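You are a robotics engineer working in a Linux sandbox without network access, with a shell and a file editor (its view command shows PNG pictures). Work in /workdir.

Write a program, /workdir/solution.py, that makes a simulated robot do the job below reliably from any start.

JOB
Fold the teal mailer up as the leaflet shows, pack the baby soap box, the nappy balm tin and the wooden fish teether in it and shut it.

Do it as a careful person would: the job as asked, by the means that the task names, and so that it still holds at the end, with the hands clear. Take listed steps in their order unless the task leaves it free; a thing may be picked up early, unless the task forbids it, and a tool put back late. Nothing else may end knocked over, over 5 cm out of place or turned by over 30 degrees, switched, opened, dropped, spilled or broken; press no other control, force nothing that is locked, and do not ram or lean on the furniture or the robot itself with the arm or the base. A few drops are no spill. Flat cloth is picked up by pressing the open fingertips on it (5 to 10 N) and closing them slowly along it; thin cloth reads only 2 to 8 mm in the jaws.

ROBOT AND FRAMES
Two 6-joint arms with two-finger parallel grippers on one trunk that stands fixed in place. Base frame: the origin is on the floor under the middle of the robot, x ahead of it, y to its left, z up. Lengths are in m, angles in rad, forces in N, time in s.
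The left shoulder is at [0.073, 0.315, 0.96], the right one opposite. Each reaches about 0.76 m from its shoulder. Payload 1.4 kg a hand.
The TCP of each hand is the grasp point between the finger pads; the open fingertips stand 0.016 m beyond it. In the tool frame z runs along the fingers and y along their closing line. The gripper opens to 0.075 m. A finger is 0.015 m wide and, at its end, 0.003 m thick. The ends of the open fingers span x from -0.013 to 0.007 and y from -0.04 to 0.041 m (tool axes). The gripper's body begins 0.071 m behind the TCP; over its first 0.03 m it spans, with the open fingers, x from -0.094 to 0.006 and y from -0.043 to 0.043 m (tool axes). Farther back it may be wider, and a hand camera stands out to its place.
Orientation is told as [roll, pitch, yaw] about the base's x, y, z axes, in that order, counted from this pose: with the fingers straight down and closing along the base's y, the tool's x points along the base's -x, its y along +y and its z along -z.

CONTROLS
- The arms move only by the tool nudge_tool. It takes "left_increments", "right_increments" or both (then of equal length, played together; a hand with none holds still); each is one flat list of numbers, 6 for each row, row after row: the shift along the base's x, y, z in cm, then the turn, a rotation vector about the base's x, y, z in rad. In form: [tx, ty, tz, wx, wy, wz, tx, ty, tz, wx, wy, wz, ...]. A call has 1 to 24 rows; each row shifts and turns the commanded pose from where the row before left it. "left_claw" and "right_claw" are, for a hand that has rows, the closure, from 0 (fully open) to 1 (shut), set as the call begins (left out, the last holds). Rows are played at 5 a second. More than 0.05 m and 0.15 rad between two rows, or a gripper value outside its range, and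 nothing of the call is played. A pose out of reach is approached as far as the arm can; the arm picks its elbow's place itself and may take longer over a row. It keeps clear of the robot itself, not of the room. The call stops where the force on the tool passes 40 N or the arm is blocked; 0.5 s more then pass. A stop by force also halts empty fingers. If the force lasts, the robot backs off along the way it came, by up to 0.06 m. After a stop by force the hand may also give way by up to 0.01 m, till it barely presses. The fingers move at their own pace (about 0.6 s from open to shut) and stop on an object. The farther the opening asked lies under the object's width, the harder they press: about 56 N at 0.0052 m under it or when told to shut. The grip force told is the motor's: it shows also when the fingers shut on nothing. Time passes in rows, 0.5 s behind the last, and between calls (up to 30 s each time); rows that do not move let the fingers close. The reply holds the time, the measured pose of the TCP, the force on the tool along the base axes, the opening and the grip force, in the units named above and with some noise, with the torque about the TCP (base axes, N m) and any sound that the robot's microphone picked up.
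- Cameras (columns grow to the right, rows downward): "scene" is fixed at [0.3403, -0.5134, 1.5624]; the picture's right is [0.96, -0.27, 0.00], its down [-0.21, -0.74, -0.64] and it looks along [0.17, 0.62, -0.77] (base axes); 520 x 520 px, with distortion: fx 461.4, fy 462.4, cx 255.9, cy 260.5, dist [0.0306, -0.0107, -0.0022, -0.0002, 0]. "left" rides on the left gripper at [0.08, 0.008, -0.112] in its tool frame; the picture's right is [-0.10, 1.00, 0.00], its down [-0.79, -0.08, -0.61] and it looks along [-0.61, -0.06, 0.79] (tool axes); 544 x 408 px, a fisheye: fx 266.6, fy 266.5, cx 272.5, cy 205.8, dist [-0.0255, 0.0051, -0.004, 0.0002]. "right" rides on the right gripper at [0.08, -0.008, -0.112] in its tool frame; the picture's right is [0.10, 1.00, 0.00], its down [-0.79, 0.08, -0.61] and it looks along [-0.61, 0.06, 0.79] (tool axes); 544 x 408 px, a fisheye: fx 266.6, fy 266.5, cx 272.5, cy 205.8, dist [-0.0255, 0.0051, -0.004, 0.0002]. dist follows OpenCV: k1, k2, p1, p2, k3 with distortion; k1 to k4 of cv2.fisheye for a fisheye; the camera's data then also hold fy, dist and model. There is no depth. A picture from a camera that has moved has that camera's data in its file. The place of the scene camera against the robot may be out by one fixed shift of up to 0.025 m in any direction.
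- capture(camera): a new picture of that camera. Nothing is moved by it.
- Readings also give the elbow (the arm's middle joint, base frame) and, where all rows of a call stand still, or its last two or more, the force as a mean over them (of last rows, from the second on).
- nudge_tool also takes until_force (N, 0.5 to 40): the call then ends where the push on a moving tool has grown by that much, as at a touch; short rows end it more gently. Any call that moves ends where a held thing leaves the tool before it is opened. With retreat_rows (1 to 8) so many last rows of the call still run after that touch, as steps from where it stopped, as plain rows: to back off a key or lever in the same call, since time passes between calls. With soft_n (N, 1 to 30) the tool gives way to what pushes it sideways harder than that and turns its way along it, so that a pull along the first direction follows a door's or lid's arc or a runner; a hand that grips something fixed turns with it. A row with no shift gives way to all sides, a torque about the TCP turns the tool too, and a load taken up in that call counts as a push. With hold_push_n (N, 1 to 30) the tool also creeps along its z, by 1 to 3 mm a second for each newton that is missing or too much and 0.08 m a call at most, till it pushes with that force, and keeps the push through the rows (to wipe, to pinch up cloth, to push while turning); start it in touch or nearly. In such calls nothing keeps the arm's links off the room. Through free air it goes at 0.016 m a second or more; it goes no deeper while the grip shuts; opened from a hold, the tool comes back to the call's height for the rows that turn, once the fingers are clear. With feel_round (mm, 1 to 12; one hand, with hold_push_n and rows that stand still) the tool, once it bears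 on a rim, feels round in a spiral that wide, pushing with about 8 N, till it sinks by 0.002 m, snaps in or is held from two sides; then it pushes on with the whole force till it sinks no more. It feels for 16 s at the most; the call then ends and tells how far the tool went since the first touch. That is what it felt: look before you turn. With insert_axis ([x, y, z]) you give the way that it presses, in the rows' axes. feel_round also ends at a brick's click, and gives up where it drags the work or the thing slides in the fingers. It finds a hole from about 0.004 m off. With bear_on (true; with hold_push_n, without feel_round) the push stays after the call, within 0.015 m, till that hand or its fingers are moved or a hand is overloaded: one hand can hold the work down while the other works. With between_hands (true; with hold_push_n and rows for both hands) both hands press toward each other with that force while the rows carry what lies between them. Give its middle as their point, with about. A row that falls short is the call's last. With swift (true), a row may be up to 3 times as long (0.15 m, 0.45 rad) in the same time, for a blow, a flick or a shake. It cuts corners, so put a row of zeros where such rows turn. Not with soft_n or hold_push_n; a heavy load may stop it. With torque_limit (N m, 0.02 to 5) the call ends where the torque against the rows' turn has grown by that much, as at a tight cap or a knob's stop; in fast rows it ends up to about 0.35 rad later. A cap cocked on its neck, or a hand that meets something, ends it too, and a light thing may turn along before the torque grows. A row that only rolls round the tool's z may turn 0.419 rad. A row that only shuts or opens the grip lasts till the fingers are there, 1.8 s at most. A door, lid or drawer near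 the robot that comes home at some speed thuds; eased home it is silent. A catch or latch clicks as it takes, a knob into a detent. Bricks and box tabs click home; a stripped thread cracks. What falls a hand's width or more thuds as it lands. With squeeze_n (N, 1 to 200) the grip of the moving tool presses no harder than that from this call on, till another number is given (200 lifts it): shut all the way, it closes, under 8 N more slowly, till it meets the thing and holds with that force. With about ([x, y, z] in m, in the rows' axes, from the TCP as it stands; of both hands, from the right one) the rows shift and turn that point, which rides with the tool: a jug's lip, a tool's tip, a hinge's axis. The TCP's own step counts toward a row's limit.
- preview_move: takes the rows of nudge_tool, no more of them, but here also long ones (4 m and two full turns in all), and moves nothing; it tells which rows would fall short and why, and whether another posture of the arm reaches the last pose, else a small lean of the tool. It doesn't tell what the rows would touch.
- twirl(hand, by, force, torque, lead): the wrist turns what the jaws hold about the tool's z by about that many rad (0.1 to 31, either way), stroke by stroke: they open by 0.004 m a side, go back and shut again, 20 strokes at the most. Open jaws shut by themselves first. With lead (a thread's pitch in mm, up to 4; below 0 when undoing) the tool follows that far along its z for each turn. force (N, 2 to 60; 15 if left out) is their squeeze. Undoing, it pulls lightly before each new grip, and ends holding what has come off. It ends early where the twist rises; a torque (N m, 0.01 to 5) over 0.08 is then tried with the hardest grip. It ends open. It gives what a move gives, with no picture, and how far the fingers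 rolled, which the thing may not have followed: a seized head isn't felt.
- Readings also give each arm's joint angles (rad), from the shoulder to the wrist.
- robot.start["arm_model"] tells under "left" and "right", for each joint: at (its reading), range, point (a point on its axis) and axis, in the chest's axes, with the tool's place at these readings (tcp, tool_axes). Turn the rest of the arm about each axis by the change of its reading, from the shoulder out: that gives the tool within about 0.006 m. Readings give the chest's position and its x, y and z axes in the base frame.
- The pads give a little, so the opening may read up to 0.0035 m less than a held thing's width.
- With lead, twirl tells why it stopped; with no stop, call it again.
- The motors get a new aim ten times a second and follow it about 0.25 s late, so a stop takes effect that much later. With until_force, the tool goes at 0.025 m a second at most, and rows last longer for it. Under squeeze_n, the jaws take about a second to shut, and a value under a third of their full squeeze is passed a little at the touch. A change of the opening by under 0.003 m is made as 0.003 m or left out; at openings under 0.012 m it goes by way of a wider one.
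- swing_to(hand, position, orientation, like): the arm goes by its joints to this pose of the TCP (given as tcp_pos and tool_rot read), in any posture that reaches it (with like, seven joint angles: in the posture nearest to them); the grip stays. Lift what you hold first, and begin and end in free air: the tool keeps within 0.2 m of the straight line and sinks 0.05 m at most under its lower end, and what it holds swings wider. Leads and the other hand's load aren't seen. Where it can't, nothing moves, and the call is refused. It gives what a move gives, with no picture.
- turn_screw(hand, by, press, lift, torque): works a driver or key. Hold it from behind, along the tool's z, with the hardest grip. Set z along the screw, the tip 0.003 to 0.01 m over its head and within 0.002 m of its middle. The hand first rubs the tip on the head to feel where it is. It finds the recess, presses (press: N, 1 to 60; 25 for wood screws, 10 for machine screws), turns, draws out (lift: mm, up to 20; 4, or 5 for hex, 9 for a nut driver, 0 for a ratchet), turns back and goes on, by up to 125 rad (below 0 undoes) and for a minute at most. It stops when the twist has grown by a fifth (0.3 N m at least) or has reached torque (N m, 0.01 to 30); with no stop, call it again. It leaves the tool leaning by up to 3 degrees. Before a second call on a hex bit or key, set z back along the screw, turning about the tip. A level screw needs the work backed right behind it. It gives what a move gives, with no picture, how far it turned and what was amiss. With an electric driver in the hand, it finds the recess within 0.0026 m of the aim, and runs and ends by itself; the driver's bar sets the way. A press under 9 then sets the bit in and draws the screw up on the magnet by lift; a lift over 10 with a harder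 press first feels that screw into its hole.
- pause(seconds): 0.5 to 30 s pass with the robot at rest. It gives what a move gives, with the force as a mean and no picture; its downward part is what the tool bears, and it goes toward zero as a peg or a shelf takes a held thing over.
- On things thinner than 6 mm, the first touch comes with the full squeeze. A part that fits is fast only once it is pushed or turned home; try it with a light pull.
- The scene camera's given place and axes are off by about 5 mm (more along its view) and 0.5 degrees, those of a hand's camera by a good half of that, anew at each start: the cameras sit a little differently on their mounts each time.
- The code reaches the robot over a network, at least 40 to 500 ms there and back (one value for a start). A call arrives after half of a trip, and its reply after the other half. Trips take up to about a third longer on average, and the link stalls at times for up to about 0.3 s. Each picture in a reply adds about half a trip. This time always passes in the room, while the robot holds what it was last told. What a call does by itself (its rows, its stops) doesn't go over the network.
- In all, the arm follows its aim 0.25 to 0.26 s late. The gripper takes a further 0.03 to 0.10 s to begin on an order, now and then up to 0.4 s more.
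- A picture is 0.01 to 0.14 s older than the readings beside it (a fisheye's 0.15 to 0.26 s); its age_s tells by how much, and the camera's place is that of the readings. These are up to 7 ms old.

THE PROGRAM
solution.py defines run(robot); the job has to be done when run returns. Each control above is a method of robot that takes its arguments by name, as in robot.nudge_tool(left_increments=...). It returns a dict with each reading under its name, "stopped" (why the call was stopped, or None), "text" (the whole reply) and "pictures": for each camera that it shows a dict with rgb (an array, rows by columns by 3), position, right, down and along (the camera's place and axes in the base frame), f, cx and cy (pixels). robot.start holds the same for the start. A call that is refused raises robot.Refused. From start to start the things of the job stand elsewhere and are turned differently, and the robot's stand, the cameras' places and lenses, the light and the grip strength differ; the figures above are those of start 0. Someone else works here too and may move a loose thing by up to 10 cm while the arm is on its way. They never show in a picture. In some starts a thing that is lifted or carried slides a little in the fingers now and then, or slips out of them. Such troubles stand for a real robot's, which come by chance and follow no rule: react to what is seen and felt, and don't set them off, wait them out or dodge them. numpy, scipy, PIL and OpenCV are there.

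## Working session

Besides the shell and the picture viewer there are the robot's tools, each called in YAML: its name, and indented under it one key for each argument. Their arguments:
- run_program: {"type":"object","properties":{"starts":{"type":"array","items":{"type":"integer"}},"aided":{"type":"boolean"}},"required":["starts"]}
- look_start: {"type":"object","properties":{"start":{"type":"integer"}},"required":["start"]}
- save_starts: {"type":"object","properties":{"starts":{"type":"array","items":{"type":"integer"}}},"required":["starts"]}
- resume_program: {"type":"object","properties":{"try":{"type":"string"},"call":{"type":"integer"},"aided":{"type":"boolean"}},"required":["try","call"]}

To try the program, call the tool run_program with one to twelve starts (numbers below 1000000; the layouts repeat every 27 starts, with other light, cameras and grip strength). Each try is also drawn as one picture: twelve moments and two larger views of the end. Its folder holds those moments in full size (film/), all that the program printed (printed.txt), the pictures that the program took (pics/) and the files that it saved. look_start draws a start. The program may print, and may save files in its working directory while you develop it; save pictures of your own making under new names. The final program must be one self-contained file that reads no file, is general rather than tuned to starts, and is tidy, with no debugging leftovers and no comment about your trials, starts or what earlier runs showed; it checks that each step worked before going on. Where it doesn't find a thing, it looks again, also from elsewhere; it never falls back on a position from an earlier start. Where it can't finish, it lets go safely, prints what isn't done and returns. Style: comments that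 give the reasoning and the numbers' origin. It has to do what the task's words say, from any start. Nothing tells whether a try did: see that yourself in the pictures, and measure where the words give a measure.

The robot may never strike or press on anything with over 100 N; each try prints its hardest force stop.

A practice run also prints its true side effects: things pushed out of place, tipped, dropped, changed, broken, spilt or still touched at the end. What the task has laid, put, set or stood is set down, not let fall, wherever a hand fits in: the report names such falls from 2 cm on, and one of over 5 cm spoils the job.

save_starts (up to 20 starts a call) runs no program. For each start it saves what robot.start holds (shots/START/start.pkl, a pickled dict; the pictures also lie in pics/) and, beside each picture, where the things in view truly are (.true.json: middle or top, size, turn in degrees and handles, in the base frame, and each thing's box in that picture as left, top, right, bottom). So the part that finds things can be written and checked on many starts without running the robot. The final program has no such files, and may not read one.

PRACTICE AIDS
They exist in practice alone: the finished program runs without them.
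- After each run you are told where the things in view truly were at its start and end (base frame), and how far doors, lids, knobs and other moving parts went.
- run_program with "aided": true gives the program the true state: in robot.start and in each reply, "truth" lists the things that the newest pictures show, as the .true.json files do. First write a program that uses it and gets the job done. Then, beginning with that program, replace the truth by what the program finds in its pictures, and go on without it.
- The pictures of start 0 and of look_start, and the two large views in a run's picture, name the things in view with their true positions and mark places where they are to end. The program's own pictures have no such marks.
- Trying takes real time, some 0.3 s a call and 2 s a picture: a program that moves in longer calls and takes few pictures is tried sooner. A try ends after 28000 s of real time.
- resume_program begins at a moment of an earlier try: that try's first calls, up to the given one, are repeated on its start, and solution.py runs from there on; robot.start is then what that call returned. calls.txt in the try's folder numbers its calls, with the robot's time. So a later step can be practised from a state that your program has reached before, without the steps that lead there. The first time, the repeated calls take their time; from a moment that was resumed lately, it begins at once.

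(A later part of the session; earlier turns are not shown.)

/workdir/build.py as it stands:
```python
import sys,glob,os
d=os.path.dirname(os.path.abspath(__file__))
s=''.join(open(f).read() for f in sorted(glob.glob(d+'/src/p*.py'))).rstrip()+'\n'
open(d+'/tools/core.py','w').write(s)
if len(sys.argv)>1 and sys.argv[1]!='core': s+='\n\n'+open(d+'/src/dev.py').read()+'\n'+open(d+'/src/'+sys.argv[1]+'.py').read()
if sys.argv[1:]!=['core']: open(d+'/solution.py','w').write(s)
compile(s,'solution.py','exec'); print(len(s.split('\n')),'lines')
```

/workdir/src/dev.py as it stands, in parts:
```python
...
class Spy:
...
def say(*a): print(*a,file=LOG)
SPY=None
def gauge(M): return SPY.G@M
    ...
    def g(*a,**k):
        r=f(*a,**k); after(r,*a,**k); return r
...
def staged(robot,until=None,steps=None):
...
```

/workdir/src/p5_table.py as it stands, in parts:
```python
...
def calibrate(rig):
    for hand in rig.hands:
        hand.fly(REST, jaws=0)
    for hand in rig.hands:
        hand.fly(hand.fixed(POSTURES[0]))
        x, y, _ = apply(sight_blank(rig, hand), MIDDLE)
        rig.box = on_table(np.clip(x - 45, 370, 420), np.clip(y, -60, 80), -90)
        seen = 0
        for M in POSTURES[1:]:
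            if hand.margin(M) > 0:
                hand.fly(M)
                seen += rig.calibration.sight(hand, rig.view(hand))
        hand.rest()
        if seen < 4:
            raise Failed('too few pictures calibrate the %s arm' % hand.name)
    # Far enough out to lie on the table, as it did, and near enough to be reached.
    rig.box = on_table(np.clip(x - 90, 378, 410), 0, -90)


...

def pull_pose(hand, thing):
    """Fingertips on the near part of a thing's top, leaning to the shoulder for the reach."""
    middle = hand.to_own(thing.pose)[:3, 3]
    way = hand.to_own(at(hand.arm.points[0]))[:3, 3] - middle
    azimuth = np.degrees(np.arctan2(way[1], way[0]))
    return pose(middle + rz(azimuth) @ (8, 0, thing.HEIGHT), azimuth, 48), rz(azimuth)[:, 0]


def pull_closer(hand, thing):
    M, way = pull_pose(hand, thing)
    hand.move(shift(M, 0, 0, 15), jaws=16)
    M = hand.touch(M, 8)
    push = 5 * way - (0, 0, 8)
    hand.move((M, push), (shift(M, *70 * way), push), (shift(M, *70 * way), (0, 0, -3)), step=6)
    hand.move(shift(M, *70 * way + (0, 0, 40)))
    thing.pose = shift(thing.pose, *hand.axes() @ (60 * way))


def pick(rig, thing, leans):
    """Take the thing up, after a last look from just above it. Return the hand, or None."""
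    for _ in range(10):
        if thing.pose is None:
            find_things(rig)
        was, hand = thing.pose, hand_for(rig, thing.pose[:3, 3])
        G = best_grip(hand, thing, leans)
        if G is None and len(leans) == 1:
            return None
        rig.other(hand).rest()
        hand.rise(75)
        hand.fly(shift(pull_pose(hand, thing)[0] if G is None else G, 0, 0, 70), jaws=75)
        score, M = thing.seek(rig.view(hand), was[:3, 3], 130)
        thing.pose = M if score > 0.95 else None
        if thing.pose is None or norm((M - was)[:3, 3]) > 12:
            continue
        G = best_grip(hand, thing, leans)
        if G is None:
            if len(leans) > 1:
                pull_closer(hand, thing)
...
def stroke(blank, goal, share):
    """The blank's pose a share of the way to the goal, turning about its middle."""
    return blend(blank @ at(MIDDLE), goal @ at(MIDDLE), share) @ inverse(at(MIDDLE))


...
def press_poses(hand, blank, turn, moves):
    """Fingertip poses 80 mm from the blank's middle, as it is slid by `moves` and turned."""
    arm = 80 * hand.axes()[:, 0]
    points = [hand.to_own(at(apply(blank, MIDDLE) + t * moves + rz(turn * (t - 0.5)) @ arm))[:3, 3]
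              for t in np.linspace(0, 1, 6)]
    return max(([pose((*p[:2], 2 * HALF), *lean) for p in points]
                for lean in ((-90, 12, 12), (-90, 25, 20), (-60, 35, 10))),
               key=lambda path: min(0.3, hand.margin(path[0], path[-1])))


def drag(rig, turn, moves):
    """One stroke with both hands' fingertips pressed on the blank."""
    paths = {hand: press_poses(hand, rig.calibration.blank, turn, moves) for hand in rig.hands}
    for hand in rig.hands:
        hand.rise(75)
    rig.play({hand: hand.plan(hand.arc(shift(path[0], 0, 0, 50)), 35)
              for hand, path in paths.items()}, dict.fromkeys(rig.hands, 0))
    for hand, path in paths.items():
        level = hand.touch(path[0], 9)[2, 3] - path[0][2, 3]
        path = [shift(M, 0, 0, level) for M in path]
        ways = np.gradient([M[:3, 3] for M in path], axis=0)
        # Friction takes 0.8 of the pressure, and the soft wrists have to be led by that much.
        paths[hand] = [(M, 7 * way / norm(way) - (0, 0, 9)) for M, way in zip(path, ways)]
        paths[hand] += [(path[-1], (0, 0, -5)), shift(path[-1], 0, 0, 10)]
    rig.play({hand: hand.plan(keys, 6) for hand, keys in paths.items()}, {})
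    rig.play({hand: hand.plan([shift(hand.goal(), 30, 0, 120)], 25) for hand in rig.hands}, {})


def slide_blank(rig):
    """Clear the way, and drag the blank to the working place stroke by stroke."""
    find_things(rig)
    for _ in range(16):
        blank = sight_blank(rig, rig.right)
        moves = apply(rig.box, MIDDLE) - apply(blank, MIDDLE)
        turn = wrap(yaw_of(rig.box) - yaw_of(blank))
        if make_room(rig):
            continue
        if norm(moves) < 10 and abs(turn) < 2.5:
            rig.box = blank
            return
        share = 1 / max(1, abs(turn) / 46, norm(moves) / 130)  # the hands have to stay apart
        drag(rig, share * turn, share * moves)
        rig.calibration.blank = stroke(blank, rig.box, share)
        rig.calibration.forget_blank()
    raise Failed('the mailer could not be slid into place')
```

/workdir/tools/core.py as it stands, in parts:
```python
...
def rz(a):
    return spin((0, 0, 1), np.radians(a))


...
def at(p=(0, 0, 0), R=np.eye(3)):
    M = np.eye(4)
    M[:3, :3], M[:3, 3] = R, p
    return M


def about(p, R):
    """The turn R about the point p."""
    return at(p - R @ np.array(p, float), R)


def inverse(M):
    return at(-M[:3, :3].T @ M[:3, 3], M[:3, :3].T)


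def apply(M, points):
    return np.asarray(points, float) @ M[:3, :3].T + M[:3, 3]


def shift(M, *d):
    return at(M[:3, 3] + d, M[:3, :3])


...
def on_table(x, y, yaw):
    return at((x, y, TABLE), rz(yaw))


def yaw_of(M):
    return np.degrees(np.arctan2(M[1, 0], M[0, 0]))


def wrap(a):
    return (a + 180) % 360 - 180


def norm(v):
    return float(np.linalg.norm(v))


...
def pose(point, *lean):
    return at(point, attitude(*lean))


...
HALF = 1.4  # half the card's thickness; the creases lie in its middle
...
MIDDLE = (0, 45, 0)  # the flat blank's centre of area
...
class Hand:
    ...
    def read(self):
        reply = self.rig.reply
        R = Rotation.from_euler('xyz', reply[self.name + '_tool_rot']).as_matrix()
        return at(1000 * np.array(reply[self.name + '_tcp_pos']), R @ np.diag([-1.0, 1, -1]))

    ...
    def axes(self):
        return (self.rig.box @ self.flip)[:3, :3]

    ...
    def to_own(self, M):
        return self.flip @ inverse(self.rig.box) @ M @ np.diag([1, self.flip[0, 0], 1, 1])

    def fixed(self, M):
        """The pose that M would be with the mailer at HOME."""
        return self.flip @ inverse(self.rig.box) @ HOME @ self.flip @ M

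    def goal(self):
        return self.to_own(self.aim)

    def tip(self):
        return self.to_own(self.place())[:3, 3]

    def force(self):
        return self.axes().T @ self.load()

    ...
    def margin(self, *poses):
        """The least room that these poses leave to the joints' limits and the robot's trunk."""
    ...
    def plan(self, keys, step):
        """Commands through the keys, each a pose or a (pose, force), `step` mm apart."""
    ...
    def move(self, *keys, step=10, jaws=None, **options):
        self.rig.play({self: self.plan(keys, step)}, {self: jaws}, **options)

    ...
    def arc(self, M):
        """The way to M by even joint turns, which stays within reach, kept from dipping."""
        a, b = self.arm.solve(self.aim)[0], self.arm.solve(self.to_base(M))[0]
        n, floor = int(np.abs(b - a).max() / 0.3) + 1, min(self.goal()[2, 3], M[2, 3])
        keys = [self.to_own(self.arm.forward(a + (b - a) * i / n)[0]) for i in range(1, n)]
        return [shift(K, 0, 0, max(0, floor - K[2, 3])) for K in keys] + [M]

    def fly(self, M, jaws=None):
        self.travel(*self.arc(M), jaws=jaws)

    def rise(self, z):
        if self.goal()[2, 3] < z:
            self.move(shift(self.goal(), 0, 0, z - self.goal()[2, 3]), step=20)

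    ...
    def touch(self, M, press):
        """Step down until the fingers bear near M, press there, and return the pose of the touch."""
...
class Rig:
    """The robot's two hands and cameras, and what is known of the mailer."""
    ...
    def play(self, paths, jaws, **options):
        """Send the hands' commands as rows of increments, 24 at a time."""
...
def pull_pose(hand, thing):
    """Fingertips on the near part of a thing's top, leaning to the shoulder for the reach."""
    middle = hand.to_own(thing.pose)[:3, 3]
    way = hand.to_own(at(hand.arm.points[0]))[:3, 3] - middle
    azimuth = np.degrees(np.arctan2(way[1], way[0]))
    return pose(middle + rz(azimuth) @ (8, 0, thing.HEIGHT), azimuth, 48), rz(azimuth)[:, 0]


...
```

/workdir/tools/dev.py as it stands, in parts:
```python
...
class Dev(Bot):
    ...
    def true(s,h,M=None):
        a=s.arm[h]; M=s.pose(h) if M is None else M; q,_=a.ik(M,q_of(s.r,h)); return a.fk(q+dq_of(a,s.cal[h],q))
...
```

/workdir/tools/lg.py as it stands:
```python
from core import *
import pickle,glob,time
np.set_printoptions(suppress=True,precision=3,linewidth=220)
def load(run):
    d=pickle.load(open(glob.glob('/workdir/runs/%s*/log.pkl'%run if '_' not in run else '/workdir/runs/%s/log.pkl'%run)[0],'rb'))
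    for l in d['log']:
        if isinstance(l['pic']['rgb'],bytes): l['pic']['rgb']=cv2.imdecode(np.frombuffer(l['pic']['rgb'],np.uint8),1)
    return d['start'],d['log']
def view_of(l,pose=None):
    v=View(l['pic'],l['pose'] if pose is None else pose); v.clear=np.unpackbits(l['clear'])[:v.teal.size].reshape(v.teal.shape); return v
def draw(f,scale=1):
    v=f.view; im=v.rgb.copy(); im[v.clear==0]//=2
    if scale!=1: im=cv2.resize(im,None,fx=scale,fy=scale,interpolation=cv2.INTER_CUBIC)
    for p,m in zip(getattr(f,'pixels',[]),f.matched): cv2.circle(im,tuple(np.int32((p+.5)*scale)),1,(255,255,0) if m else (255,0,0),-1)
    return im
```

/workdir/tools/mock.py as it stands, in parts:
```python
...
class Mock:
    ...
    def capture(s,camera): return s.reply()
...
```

```bash
cd /workdir; head -60 runs/086_start21/log.txt | cut -c1-150; echo; grep -v "^ " runs/086_start26/log.txt | tail -n +18| cut -c1-150
```

```text
==== calibrate at call 0, t=0, real 0
#5 sight left True surprise 1 err (0 0 0.0) mid [515.  35.] yaw -90.8
#8 sight left True surprise 4 err (0 0 -0.0) mid [512.  28.] yaw -93.1
#11 sight left True surprise 8 err (-0 0 0.0) mid [507.  32.] yaw -92.9
#14 sight left True surprise 6 err (0 0 0.0) mid [509.  34.] yaw -92.8
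#17 sight left True surprise 4 err (0 0 0.0) mid [509.  34.] yaw -92.9
#20 sight left True surprise 11 err (0 0 0.0) mid [510.  34.] yaw -92.9
#23 sight left True surprise 14 err (0 0 0.0) mid [511.  34.] yaw -92.8
#26 sight left True surprise 7 err (0 0 0.0) mid [509.  34.] yaw -92.9
#29 sight left True surprise 6 err (0 0 0.0) mid [509.  34.] yaw -92.9
#33 sight right True surprise 1 err (-0 0 0.0) mid [510.  33.] yaw -93.0
#36 sight right True surprise 4 err (-0 0 -0.0) mid [511.  35.] yaw -92.5
#39 sight right True surprise 6 err (0 0 -0.0) mid [507.  33.] yaw -92.9
#42 sight right True surprise 3 err (0 0 0.0) mid [507.  34.] yaw -92.9
#45 sight right True surprise 22 err (-0 0 0.0) mid [508.  34.] yaw -92.9
#48 sight right True surprise 15 err (0 0 0.0) mid [508.  34.] yaw -92.8
#51 sight right True surprise 12 err (0 0 0.0) mid [508.  34.] yaw -92.9
#54 sight right True surprise 5 err (-0 0 -0.0) mid [509.  34.] yaw -92.9
#57 sight right True surprise 13 err (-0 0 0.0) mid [509.  34.] yaw -92.8
==== slide_blank at call 59, t=106, real 62
#63 seek soap 290 0.82 [323. 115.] err (-208 329 5.1)
#63 seek fish 290 0.61 [333.  93.] err (-272 -363 -132.9)
#63 seek balm 290 -0.01 [399. 163.] err (209 135 159.1)
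#67 seek soap 290 0.88 [320. -69.] err (-392 309 9.1)
#67 seek fish 290 0.69 [ 503. -327.] err (0 -0 3.1)
#67 seek balm 290 0.02 [383. -84.] err (280 373 159.1)
#71 seek soap 290 1.20 [676. 282.] err (1 -1 -178.9)
#71 seek fish 290 0.79 [667. 288.] err (-611 -177 159.1)
#71 seek balm 290 1.30 [573. 343.] err (-1 -1 159.1)
#75 seek fish 290 1.36 [ 504. -329.] err (1 1 1.1)
#78 sight right True surprise 5 err (-0 0 -0.0) mid [509.  34.] yaw -92.8
#81 seek fish 130 1.23 [ 504. -329.] err (1 1 1.1)
#83 picked wooden fish teether 43.6
#87 released
#93 seek soap 130 1.31 [679. 280.] err (-1 -4 179.1)
#103 touch left [279.7 277.1  25. ] F [ 0. -4.  8.]
#109 seek soap 130 1.29 [680. 281.] err (0 -5 179.1)
#112 seek soap 130 1.32 [678. 282.] err (1 -3 179.1)
#122 touch left [282.4 276.3  25.3] F [ 1. -3.  7.]
#128 seek soap 130 1.28 [681. 283.] err (2 -6 179.1)
#131 seek soap 130 1.33 [679. 283.] err (2 -4 179.1)
#141 touch left [282.7 278.1  25.3] F [-1. -4.  8.]
#147 seek soap 130 1.29 [681. 281.] err (1 -6 -0.9)
#150 seek soap 130 1.31 [675. 281.] err (-0 0 1.1)
#160 touch left [282.  274.4  25.6] F [-1. -4.  8.]
#166 seek soap 130 1.27 [681. 281.] err (0 -5 179.1)
#169 seek soap 130 1.32 [676. 281.] err (-0 0 -0.9)
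#179 touch left [280.6 275.1  25.8] F [-0. -1.  8.]
#185 seek soap 130 1.28 [681. 281.] err (0 -5 -178.9)
#193 seek soap 130 1.32 [677. 280.] err (-1 -1 -178.9)
#203 touch left [279.5 274.2  24.7] F [ 1. -1.  9.]
#209 seek soap 130 1.28 [680. 281.] err (-0 -4 -178.9)
#212 seek soap 130 1.32 [676. 283.] err (1 0 -178.9)
#222 touch left [283.4 273.9  25.3] F [ 1. -2.  8.]
#228 seek soap 130 1.29 [681. 283.] err (2 -5 179.1)
#231 seek soap 130 1.32 [676. 282.] err (0 0 -178.9)
#241 touch left [281.5 274.7  24.9] F [-0. -4.  8.]
#247 seek soap 130 1.27 [681. 282.] err (1 -5 179.1)
#250 seek soap 130 1.32 [676. 282.] err (-0 -0 -178.9)
#260 touch left [281.1 274.3  25.2] F [ 0. -3.  8.]

#54 sight right True surprise 10 err (0 0 -0.0) mid [ 481. -122.] yaw 138.9
==== slide_blank at call 56, t=96, real 56
#60 seek soap 290 1.38 [476. 229.] err (-3 1 -179.9)
#60 seek fish 290 0.84 [464. 227.] err (-379 700 -41.9)
#60 seek balm 290 1.33 [571. 209.] err (2 3 3.1)
#64 seek fish 290 1.30 [ 469. -569.] err (1 1 0.1)
#67 sight right True surprise 10 err (0 -0 0.0) mid [ 482. -122.] yaw 138.9
#71 seek soap 130 1.40 [475. 230.] err (-3 -1 0.1)
#73 picked baby soap box 47.7
#77 released
#81 seek balm 130 1.28 [567. 210.] err (-2 3 3.1)
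#83 picked nappy balm tin 48.2
#87 released
#93 sight right True surprise 3 err (0 -1 0.0) mid [ 482. -122.] yaw 138.9
#102 touch left [-51.6 122.1   7. ] F [-1.  2.  8.]
#108 touch right [195.2  55.2   3.4] F [ 1.  3. 11.]
#112 sight right True surprise 3 err (-2 -1 -0.2) mid [462. -85.] yaw 160.8
#120 touch left [-13.5 101.4   6. ] F [-2.  2. 10.]
#126 touch right [157.9  35.2   3.7] F [ 1. -0.  7.]
#130 sight right True surprise 3 err (-2 -1 0.1) mid [414. -58.] yaw 170.2
#137 touch left [13.9 54.7  6.8] F [ 0. -1.  6.]
#142 touch right [131.7 -10.8   4.1] F [-1.  3. 11.]
#146 sight right True surprise 3 err (-1 -1 -0.1) mid [360. -31.] yaw 174.1
#153 touch left [41.6 -0.7  5.7] F [ 0. -1.  6.]
#158 touch right [103.9 -65.5   4. ] F [-1.  0.  9.]
#163 sight right False surprise 3 err (74 -249 -164.8) mid [398. -16.] yaw -139.9
#167 sight right False surprise 3 err (74 -249 -164.8) mid [398. -16.] yaw -139.9
#170 sight right False surprise 3 err (74 -249 -164.8) mid [398. -16.] yaw -139.9
#173 sight right False surprise 3 err (74 -249 -164.8) mid [398. -16.] yaw -139.9
#176 sight right False surprise 3 err (74 -249 -164.8) mid [398. -16.] yaw -139.9
Traceback (most recent call last):
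<run_path>.Failed: the flat mailer is not to be seen
```

View /workdir/runs/086_start26/film.png

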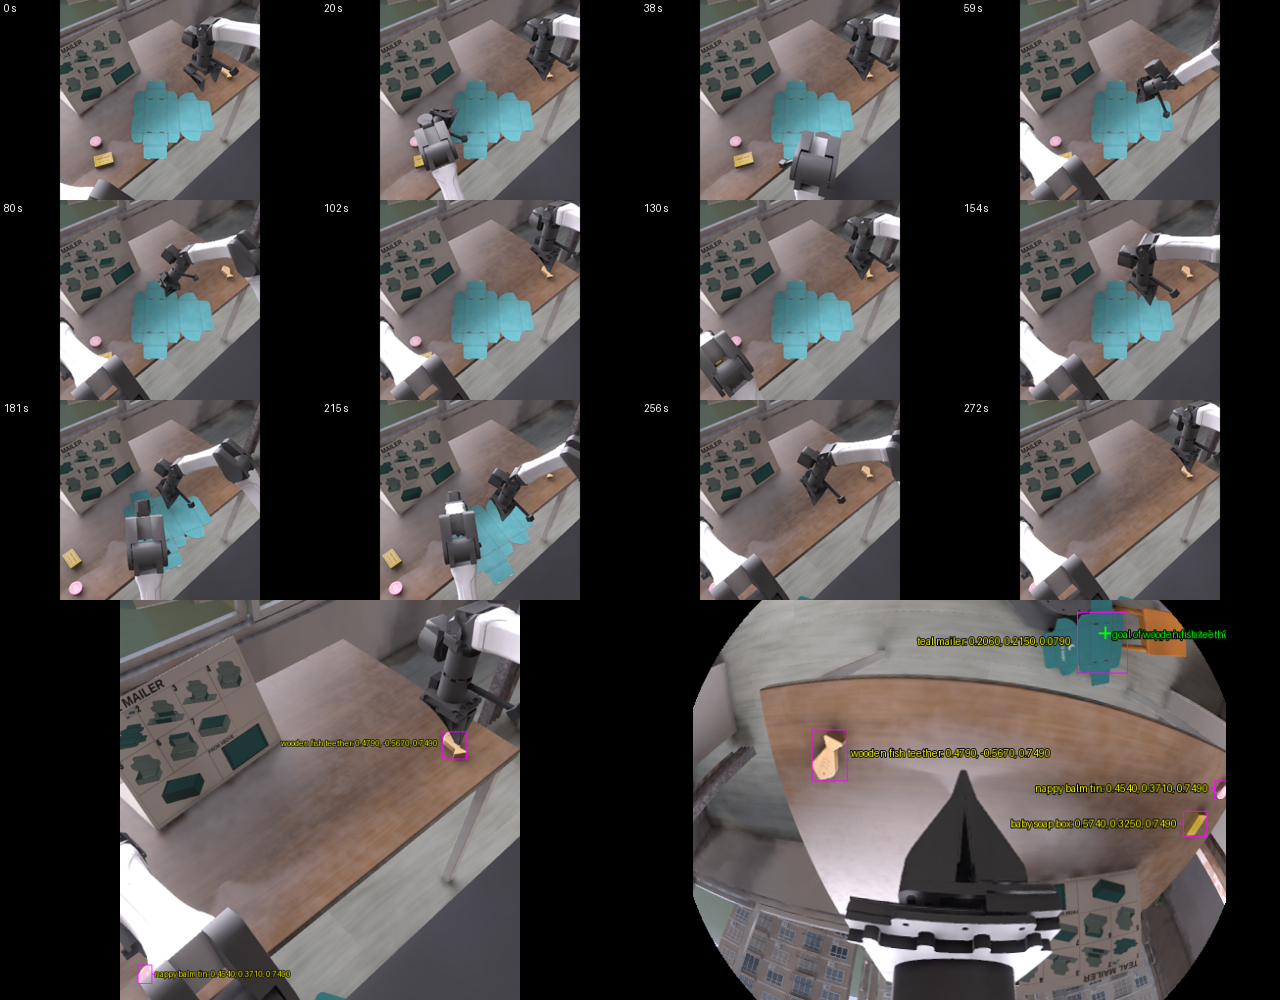

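```bash
cd /workdir; cat > src/x_t.py <<'E'
def test(rig):
    h=rig.right; S=SPY
    for lean,jaws in (((-90,12,12),0),((-90,0,0),0),((-90,0,0),40),((-90,28,0),0),((-90,-10,0),0)):
        for way in ((0,1,0),(0,-1,0)):
            S.capture(camera='scene'); B=gauge(S.box); rig.box=on_table(*apply(B,MIDDLE)[:2],-90); way=np.array(way,float)
            h.fly(pose((0,0,50),*lean),jaws=jaws); M=h.touch(pose((0,0,2.8),*lean),9); push=7*way-(0,0,9); F=[]
            h.move((M,push))
            for d in (13,26,40): h.move((shift(M,*d*way),push),step=6); F.append(np.r_[h.force()[1:],h.tip()[1:]].round().astype(int))
            h.move((h.goal(),(0,0,-5)),shift(h.goal(),0,0,40)); S.capture(camera='scene')
            say(lean,jaws,way[1],*F,'moved',(apply(inverse(rig.box)@gauge(S.box),MIDDLE)[:2]).round())
def run(robot): staged(robot,steps=[test])
E
python3 build.py x_t
```

```text
1246 lines
```

resume_program:
  try: "086_start26"
  call: 56
  aided: true

```text
start 26: the program ran to its end; ended at 144 s after 45 calls; force stops 1, the hardest at 40 N; side effects: gift mailer is still touched; picture: runs/087_start26/film.png
truly, at the start (base frame, m): teal mailer middle [0.521, -0.086, 0.741], turned 139.0 degrees; baby soap box middle [0.484, 0.229, 0.749], turned -114.0 degrees; teal mailer inside top [0.519, -0.089, 0.743], turned 139.0 degrees; nappy balm tin middle [0.578, 0.209, 0.749], turned -11.0 degrees; wooden fish teether middle [0.479, -0.567, 0.749], turned -28.0 degrees; teal mailer tuck flap middle [0.362, -0.269, 0.741], turned to -0.0 degrees (shut 90.0, open 0.0); teal mailer lid middle [0.413, -0.21, 0.741], turned to -0.0 degrees (shut 90.0, open 0.0); teal mailer left lid wing middle [0.498, -0.285, 0.741], turned to 0.0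 degrees (shut 90.0, open 0.0); teal mailer right lid wing middle [0.327, -0.136, 0.741], turned to 0.0 degrees (shut 90.0, open 0.0); teal mailer back wall middle [0.466, -0.149, 0.741], turned to -0.0 degrees (shut 90.0, open 0.0); teal mailer left back ear middle [0.561, -0.229, 0.741], turned to 0.0 degrees (shut 90.0, open 0.0); teal mailer right back ear middle [0.374, -0.066, 0.741], turned to 0.0 degrees (shut 90.0, open 0.0); teal mailer left outer wall middle [0.621, -0.173, 0.741], turned to -0.0 degrees (shut 90.0, open 0.0); teal mailer right outer wall middle [0.421, 0.001, 0.741], turned to -0.0 degrees (shut 90.0, open 0.0); teal mailer left wall top middle [0.645, -0.194, 0.741], turned to 0.0 degrees (shut 90.0, open 0.0); teal mailer right wall top middle [0.397, 0.022, 0.741], turned to 0.0 degrees (shut 90.0, open 0.0)
truly, at the end (base frame, m): teal mailer middle [0.543, -0.082, 0.741], turned 139.0 degrees; baby soap box middle [0.484, 0.229, 0.749], turned -114.0 degrees; teal mailer inside top [0.54, -0.085, 0.743], turned 139.0 degrees; nappy balm tin middle [0.578, 0.209, 0.749], turned -11.0 degrees; wooden fish teether middle [0.479, -0.567, 0.749], turned -28.0 degrees; teal mailer back wall middle [0.488, -0.145, 0.742], turned to 0.1 degrees (shut 90.0, open 0.0); teal mailer lid middle [0.435, -0.206, 0.742], turned to 0.1 degrees (shut 90.0, open 0.0); teal mailer left back ear middle [0.582, -0.225, 0.742], turned to 0.2 degrees (shut 90.0, open 0.0); teal mailer right back ear middle [0.396, -0.062, 0.742], turned to 0.1 degrees (shut 90.0, open 0.0); teal mailer front wall middle [0.597, -0.02, 0.742], turned to 0.0 degrees (shut 90.0, open 0.0); teal mailer left outer wall middle [0.643, -0.169, 0.742], turned to 0.1 degrees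 (shut 90.0, open 0.0); teal mailer right outer wall middle [0.443, 0.005, 0.742], turned to 0.1 degrees (shut 90.0, open 0.0); teal mailer left lid wing middle [0.52, -0.281, 0.742], turned to 0.0 degrees (shut 90.0, open 0.0); teal mailer right lid wing middle [0.349, -0.132, 0.742], turned to 0.0 degrees (shut 90.0, open 0.0); teal mailer left wall top middle [0.667, -0.19, 0.742], turned to -0.0 degrees (shut 90.0, open 0.0); teal mailer left front ear middle [0.69, -0.102, 0.742], turned to 0.0 degrees (shut 90.0, open 0.0)
truly, parts that move: teal mailer tuck flap turns from 90 (shut) to 0 (open) degrees: -0 at the start, -0 to -0 on the way, -0 at the end; teal mailer lid turns from 90 (shut) to 0 (open) degrees: -0 at the start, -0.1 to 0.1 on the way, 0.1 at the end; teal mailer left lid wing turns from 90 (shut) to 0 (open) degrees: 0 at the start, 0 to 0 on the way, 0 at the end; teal mailer right lid wing turns from 90 (shut) to 0 (open) degrees: 0 at the start, 0 to 0 on the way, 0 at the end; teal mailer back wall turns from 90 (shut) to 0 (open) degrees: -0 at the start, -0 to 0.1 on the way, 0.1 at the end; teal mailer left back ear turns from 90 (shut) to 0 (open) degrees: 0 at the start, 0 to 0.2 on the way, 0.2 at the end; teal mailer right back ear turns from 90 (shut) to 0 (open) degrees: 0 at the start, 0 to 0.1 on the way, 0.1 at the end; teal mailer left outer wall turns from 90 (shut) to 0 (open) degrees: -0 at the start, -0 to 0.1 on the way, 0.1 at the end
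FAILED in test 98 Failed('a move was stopped (stopped in row 5 (right hand): the force on the tool passed its limit at 40 N (the readings are from after the stop); the
```

```bash
cd /workdir; cat runs/087*/log.txt | cut -c1-200
```

```text
resume 0.0014671400751121255
==== test at call 56, t=96, real 0
#64 touch right [-0.6 -0.7  4.3] F [ 0.  3. 10.]
(-90, 12, 12) 0 1.0 [-4  4 31  4] [-4  2 46  4] [-5  4 57  4] moved [-3. 37.]
#78 touch right [0.1 0.4 4.6] F [ 1. -3.  7.]
(-90, 12, 12) 0 -1.0 [  2  14 -24   5] [  7  12 -31   6] [  7  12 -46   6] moved [  1. -40.]
#93 touch right [-0.7 -0.5  3.9] F [-1. -2.  8.]
   ! 98 stopped in row 5 (right hand): the force on the tool passed its limit at 40 N (the readings are from after the stop); the commanded pose is now the measured one
Traceback (most recent call last):
  File "solution.py", line 1227, in staged
    attempt(rig,step,tries=TRIES)
    ~~~~~~~^^^^^^^^^^^^^^^^^^^^^^
  File "solution.py", line 1123, in attempt
    return step(rig, *arguments)
  File "solution.py", line 1243, in test
    h.move((h.goal(),(0,0,-5)),shift(h.goal(),0,0,40)); S.capture(camera='scene')
    ~~~~~~^^^^^^^^^^^^^^^^^^^^^^^^^^^^^^^^^^^^^^^^^^^^
  File "solution.py", line 735, in move
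    self.rig.play({self: self.plan(keys, step)}, {self: jaws}, **options)
    ~~~~~~~~~~~~~^^^^^^^^^^^^^^^^^^^^^^^^^^^^^^^^^^^^^^^^^^^^^^^^^^^^^^^^
  File "solution.py", line 848, in play
    raise Failed('a move was stopped (%s)' % (self.reply['stopped'] or 'it fell short'))
<run_path>.Failed: a move was stopped (stopped in row 5 (right hand): the force on the tool passed its limit at 40 N (the readings are from after the stop); the commanded pose is now the measured one)
```

```bash
cd /workdir; sed -n 100,106p runs/086_start21/calls.txt | cut -c1-300; cd tools; cat > l6.py <<'E'
from lg import *
import json
class Rb: pass
for i,n in ((1,'baby soap box'),(13,'wooden fish teether'),(15,'baby soap box'),(21,'baby soap box'),(3,'baby soap box'),(14,'baby soap box')):
    st=pickle.load(open('../shots/%d/start.pkl'%i,'rb')); T={}; rb=Rb(); rb.start=st; g=Rig(rb)
    for c in ('scene','left','right'):
        x=json.load(open('../shots/%d/pics/000_%s.true.json'%(i,c)))
        for t in (x if isinstance(x,list) else x.get('things',x)): T[t['name']]=t
    t=T[n]; h=g.left if 'soap' in n else g.right; M=h.to_own(on_table(*(1000*np.array(t['centre'][:2])),t['yaw'])); way=h.to_own(at(h.arm.points[0]))[:3,3]-M[:3,3]; az=np.degrees(np.arctan2(way[1],way[0]))
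    print(i,round(wrap(az-yaw_of(M))),[[round(h.margin(pose(M[:3,3]+rz(az)@(-d,0,10),az,l)),2) for d in (-25,0,25,45,65)] for l in (45,52)])
print(h.arm.links,h.arm.shoulder,h.arm.wrist,h.arm.limits)
E
python3 l6.py
```

```text
100 165.9 s nudge_tool
101 166.9 s nudge_tool
102 167.9 s nudge_tool
103 168.8 s nudge_tool
104 172.7 s nudge_tool
105 174.2 s nudge_tool
106 175.2 s nudge_tool
1 36 [[np.float64(0.17), np.float64(-0.03), np.float64(-0.23), np.float64(-0.39), np.float64(-0.55)], [np.float64(0.36), np.float64(0.16), np.float64(-0.04), np.float64(-0.2), np.float64(-0.36)]]
13 -78 [[np.float64(0.83), np.float64(0.63), np.float64(0.43), np.float64(0.27), np.float64(0.11)], [np.float64(1.03), np.float64(0.83), np.float64(0.63), np.float64(0.47), np.float64(0.31)]]
15 -84 [[np.float64(0.49), np.float64(0.29), np.float64(0.09), np.float64(-0.07), np.float64(-0.23)], [np.float64(0.69), np.float64(0.49), np.float64(0.29), np.float64(0.13), np.float64(-0.03)]]
21 -95 [[np.float64(0.73), np.float64(0.53), np.float64(0.33), np.float64(0.17), np.float64(0.01)], [np.float64(0.93), np.float64(0.73), np.float64(0.53), np.float64(0.37), np.float64(0.21)]]
3 -125 [[np.float64(1.04), np.float64(0.84), np.float64(0.64), np.float64(0.48), np.float64(0.32)], [np.float64(1.09), np.float64(1.04), np.float64(0.84), np.float64(0.68), np.float64(0.52)]]
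14 -12 [[np.float64(0.81), np.float64(0.61), np.float64(0.41), np.float64(0.25), np.float64(0.09)], [np.float64(1.0), np.float64(0.8), np.float64(0.6), np.float64(0.44), np.float64(0.28)]]
(np.float64(263.9833768192352), np.float64(252.2290278266937), np.float64(74.01489632647463)) [ 20.053 960.2  ] [ -45.982   -0.01  -182.833] [[-2.583  3.019]
 [-1.536  2.059]
 [ 0.035  3.054]
 [-1.536  1.536]
 [ 0.035  3.107]
 [-2.059  2.059]]
```

```bash
cd /workdir; cat > src/x_t.py <<'E'
def test(rig):
    h=rig.left; S=SPY; t=rig.things[0]
    def where():
        S.capture(camera='scene'); x=S.items['soap']; t.pose=gauge(on_table(x[0],x[1],x[3])); say('soap',x)
    for lean,jaws,N in ((48,0,8),(40,30,6)):
        where(); M,way=pull_pose(h,t); az=np.degrees(np.arctan2(way[1],way[0])); M=pose(M[:3,3],az,lean)
        h.fly(shift(M,0,0,40),jaws=jaws); M=h.touch(M,N); S.capture(camera='left')
        for d in (8,16,24,32): h.move((shift(M,*d*way),(0,0,-N)),step=6); say(d,h.tip().round(),h.force().round())
        h.move(shift(h.goal(),0,0,40))
    where(); M,way=pull_pose(h,t); M=shift(M,*(-52*way+(0,0,-7)))
    h.fly(shift(M,0,0,40),jaws=25); h.move(M); say(h.tip().round(),h.force().round())
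    for d in (20,40,60,80): h.move(shift(M,*d*way),step=6); say(d,h.tip().round(),h.force().round())
    h.move(shift(h.goal(),0,0,40)); where()
def run(robot): staged(robot,steps=[test])
E
python3 build.py x_t
```

```text
1249 lines
```

resume_program:
  try: "086_start21"
  call: 59
  aided: true

```text
start 21: the program ran to its end; ended at 153 s after 41 calls; force stops 0; side effects: none; picture: runs/088_start21/film.png
truly, at the start (base frame, m): teal mailer middle [0.467, 0.036, 0.741], turned -93.0 degrees; baby soap box middle [0.678, 0.281, 0.749], turned 83.0 degrees; teal mailer inside top [0.471, 0.035, 0.743], turned -93.0 degrees; nappy balm tin middle [0.575, 0.341, 0.749], turned -167.0 degrees; wooden fish teether middle [0.507, -0.328, 0.749], turned -121.0 degrees; teal mailer right front ear middle [0.38, -0.084, 0.741], turned to -0.0 degrees (shut 90.0, open 0.0); teal mailer front wall middle [0.385, 0.04, 0.741], turned to -0.0 degrees (shut 90.0, open 0.0); teal mailer right outer wall middle [0.461, -0.097, 0.741], turned to -0.0 degrees (shut 90.0, open 0.0); teal mailer right wall top middle [0.459, -0.129, 0.741], turned to 0.0 degrees (shut 90.0, open 0.0); teal mailer right inner wall middle [0.458, -0.161, 0.741], turned to 0.0 degrees (shut 90.0, open 0.0); teal mailer left front ear middle [0.392, 0.163, 0.741], turned to -0.0 degrees (shut 90.0, open 0.0); teal mailer right back ear middle [0.543, -0.092, 0.741], turned to 0.0 degrees (shut 90.0, open 0.0); teal mailer back wall middle [0.55, 0.032, 0.741], turned to -0.0 degrees (shut 90.0, open 0.0); teal mailer left outer wall middle [0.474, 0.168, 0.741], turned to -0.0 degrees (shut 90.0, open 0.0); teal mailer left inner wall middle [0.477, 0.232, 0.741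], turned to 0.0 degrees (shut 90.0, open 0.0); teal mailer left wall top middle [0.475, 0.2, 0.741], turned to 0.0 degrees (shut 90.0, open 0.0)
truly, at the end (base frame, m): teal mailer middle [0.467, 0.036, 0.741], turned -93.0 degrees; baby soap box middle [0.586, 0.282, 0.749], turned 88.0 degrees; teal mailer inside top [0.471, 0.035, 0.743], turned -93.0 degrees; nappy balm tin middle [0.572, 0.345, 0.749], turned -172.0 degrees; wooden fish teether middle [0.507, -0.328, 0.749], turned -121.0 degrees; teal mailer left back ear middle [0.555, 0.155, 0.741], turned to 0.0 degrees (shut 90.0, open 0.0); teal mailer left inner wall middle [0.477, 0.232, 0.741], turned to 0.0 degrees (shut 90.0, open 0.0); teal mailer left lid wing middle [0.638, 0.141, 0.741], turned to 0.0 degrees (shut 90.0, open 0.0); teal mailer left wall top middle [0.475, 0.2, 0.741], turned to 0.0 degrees (shut 90.0, open 0.0); teal mailer left outer wall middle [0.474, 0.168, 0.741], turned to -0.0 degrees (shut 90.0, open 0.0); teal mailer left front ear middle [0.392, 0.163, 0.741], turned to -0.0 degrees (shut 90.0, open 0.0); teal mailer lid middle [0.632, 0.028, 0.741], turned to -0.0 degrees (shut 90.0, open 0.0); teal mailer back wall middle [0.55, 0.032, 0.741], turned to -0.0 degrees (shut 90.0, open 0.0); teal mailer tuck flap middle [0.709, 0.024, 0.741], turned to -0.0 degrees (shut 90.0, open 0.0); teal mailer right inner wall middle [0.458, -0.161, 0.741], turned to 0.0 degrees (shut 90.0, open 0.0); mailer leaflet middle [0.884, 0.147, 0.873], turned -94.0 degrees
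truly, parts that move: teal mailer right front ear turns from 90 (shut) to 0 (open) degrees: -0 at the start, -0 to -0 on the way, -0 at the end; teal mailer front wall turns from 90 (shut) to 0 (open) degrees: -0 at the start, -0 to -0 on the way, -0 at the end; teal mailer right outer wall turns from 90 (shut) to 0 (open) degrees: -0 at the start, -0 to -0 on the way, -0 at the end; teal mailer right wall top turns from 90 (shut) to 0 (open) degrees: 0 at the start, 0 to 0 on the way, 0 at the end; teal mailer right inner wall turns from 90 (shut) to 0 (open) degrees: 0 at the start, 0 to 0 on the way, 0 at the end; teal mailer left front ear turns from 90 (shut) to 0 (open) degrees: -0 at the start, -0 to -0 on the way, -0 at the end; teal mailer right back ear turns from 90 (shut) to 0 (open) degrees: 0 at the start, 0 to 0 on the way, 0 at the end; teal mailer back wall turns from 90 (shut) to 0 (open) degrees: -0 at the start, -0 to -0 on the way, -0 at the end
ok 100
```

```bash
cd /workdir; cat runs/088*/log.txt | cut -c1-200
```

```text
resume 0.00041231056256172067
==== test at call 59, t=106, real 0
soap [678. 281. 749.  83.   0.]
#70 touch left [281.6 273.4  25.7] F [0. 0. 8.]
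8 [282. 269.  28.] [-1.  3.  8.]
16 [282. 260.  28.] [-1.  3.  7.]
24 [282. 253.  27.] [-1.  3.  7.]
32 [284. 223.   6.] [-0.  1.  1.]
soap [678. 281. 749.  83.   0.]
#85 touch left [282.1 266.9  24.2] F [ 1. -3.  6.]
8 [282. 267.  27.] [0. 6. 4.]
16 [283. 259.  26.] [-0.  6.  3.]
24 [283. 251.  26.] [-0.  5.  3.]
32 [283. 243.  27.] [-0.  6.  4.]
soap [654. 282. 749.  84.   0.]
[282. 284.  12.] [ 1. -3.  2.]
20 [282. 271.  14.] [-1.  5. -2.]
40 [283. 252.  15.] [-0.  4. -0.]
60 [284. 232.  15.] [-1.  4.  0.]
80 [285. 214.  16.] [-0.  4. -0.]
soap [586. 282. 749.  88.   0.]
```

```bash
cd /workdir && python3 - <<'E'
s=open('src/p5_table.py').read()
i=s.index("def pull_pose(hand"); j=s.index("def pick(rig")
s=s[:i]+'''def pull_pose(hand, thing):
    """Fingertips on a thing's top, leaning to the shoulder; past 43 degrees the pads lift off."""
    M = hand.to_own(thing.pose)
    way = (hand.to_own(at(hand.arm.points[0])) - M)[:3, 3]
    azimuth = np.degrees(np.arctan2(way[1], way[0]))
    return max((pose(apply(M, (x, 0, thing.HEIGHT + 3)), azimuth, lean)
                for lean in (38, 43) for x in (0, -24, 24)),
               key=lambda M: min(0.1, hand.margin(M)))


def pull_closer(hand, thing):
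    M = pull_pose(hand, thing)
    way = 70 * rz(yaw_of(M))[:, 0]
    hand.move(shift(M, 0, 0, 15), jaws=12)
    M = hand.touch(M, 6)
    hand.move((shift(M, *way), (0, 0, -6)), step=6)
    hand.move(shift(M, *way + (0, 0, 40)))
    thing.pose = shift(thing.pose, *hand.axes() @ (0.8 * way))


'''+s[j:]
s=s.replace("shift(pull_pose(hand, thing)[0] if G is None else G, 0, 0, 70)","shift(pull_pose(hand, thing) if G is None else G, 0, 0, 70)")
i=s.index("    return max(([pose((*p[:2], 2 * HALF)"); j=s.index("def drag(")
s=s[:i]+'''    # The hand leads and the fingertips trail: pushed ahead, they would dig in or skip.
    u, v, _ = (points[-1] - points[0]) / norm(points[-1] - points[0])
    return max(([pose((*p[:2], 2 * HALF), -90, back - 20 * v, side + 8 * u) for p in points]
                for back, side in ((4, 4), (14, 4), (14, 18), (28, 18), (28, 35))),
               key=lambda path: min(0.12, hand.margin(path[0], path[-1], shift(path[-1], 0, 0, 50))))


'''+s[j:]
s=s.replace('''        # Friction takes 0.8 of the pressure, and the soft wrists have to be led by that much.
        paths[hand] = [(M, 7 * way / norm(way) - (0, 0, 9)) for M, way in zip(path, ways)]
''','''        # The soft wrists have to be led by about the friction that they will meet.
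        paths[hand] = [(M, 4 * way / norm(way) - (0, 0, 7)) for M, way in zip(path, ways)]
''').replace("hand.touch(path[0], 9)","hand.touch(path[0], 7)").replace("(path[-1], (0, 0, -5)), shift(path[-1], 0, 0, 10)]","(path[-1], (0, 0, -3)), shift(path[-1], 0, 0, 40)]")
s=s.replace('''    rig.play({hand: hand.plan([shift(hand.goal(), 30, 0, 120)], 25) for hand in rig.hands}, {})
''','''    rig.play({hand: hand.plan(hand.arc(hand.fixed(pose((140, -30, 150), -90, 5))), 30)
              for hand in rig.hands}, {})
''')
s=s.replace('''        share = 1 / max(1, abs(turn) / 46, norm(moves) / 130)  # the hands have to stay apart
        drag(rig, share * turn, share * moves)
        rig.calibration.blank = stroke(blank, rig.box, share)
''','''        share = 1 / max(1, abs(turn) / 46, norm(moves) / 130)  # the hands have to stay apart
        turn, moves = share * turn, share * moves
        if moves[0] > 25 * share:  # it has crept towards the table's edge: first push it back
            turn, moves = 0, moves / share * min(1, 100 * share / norm(moves))
        drag(rig, turn, moves)
        rig.calibration.blank = shift(blank @ about(MIDDLE, rz(turn)), *moves)
''')
s=s.replace("""    for hand in rig.hands:
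        hand.rise(75)
    rig.play({hand: hand.plan(hand.arc(shift(path[0], 0, 0, 50)), 35)""","""    for hand in rig.hands:
        hand.rise(75)
    rig.play({hand: hand.plan(hand.arc(shift(path[0], 0, 0, 45)), 35)""")
open('src/p5_table.py','w').write(s)
E
python3 build.py x_all
```

```text
1244 lines
```

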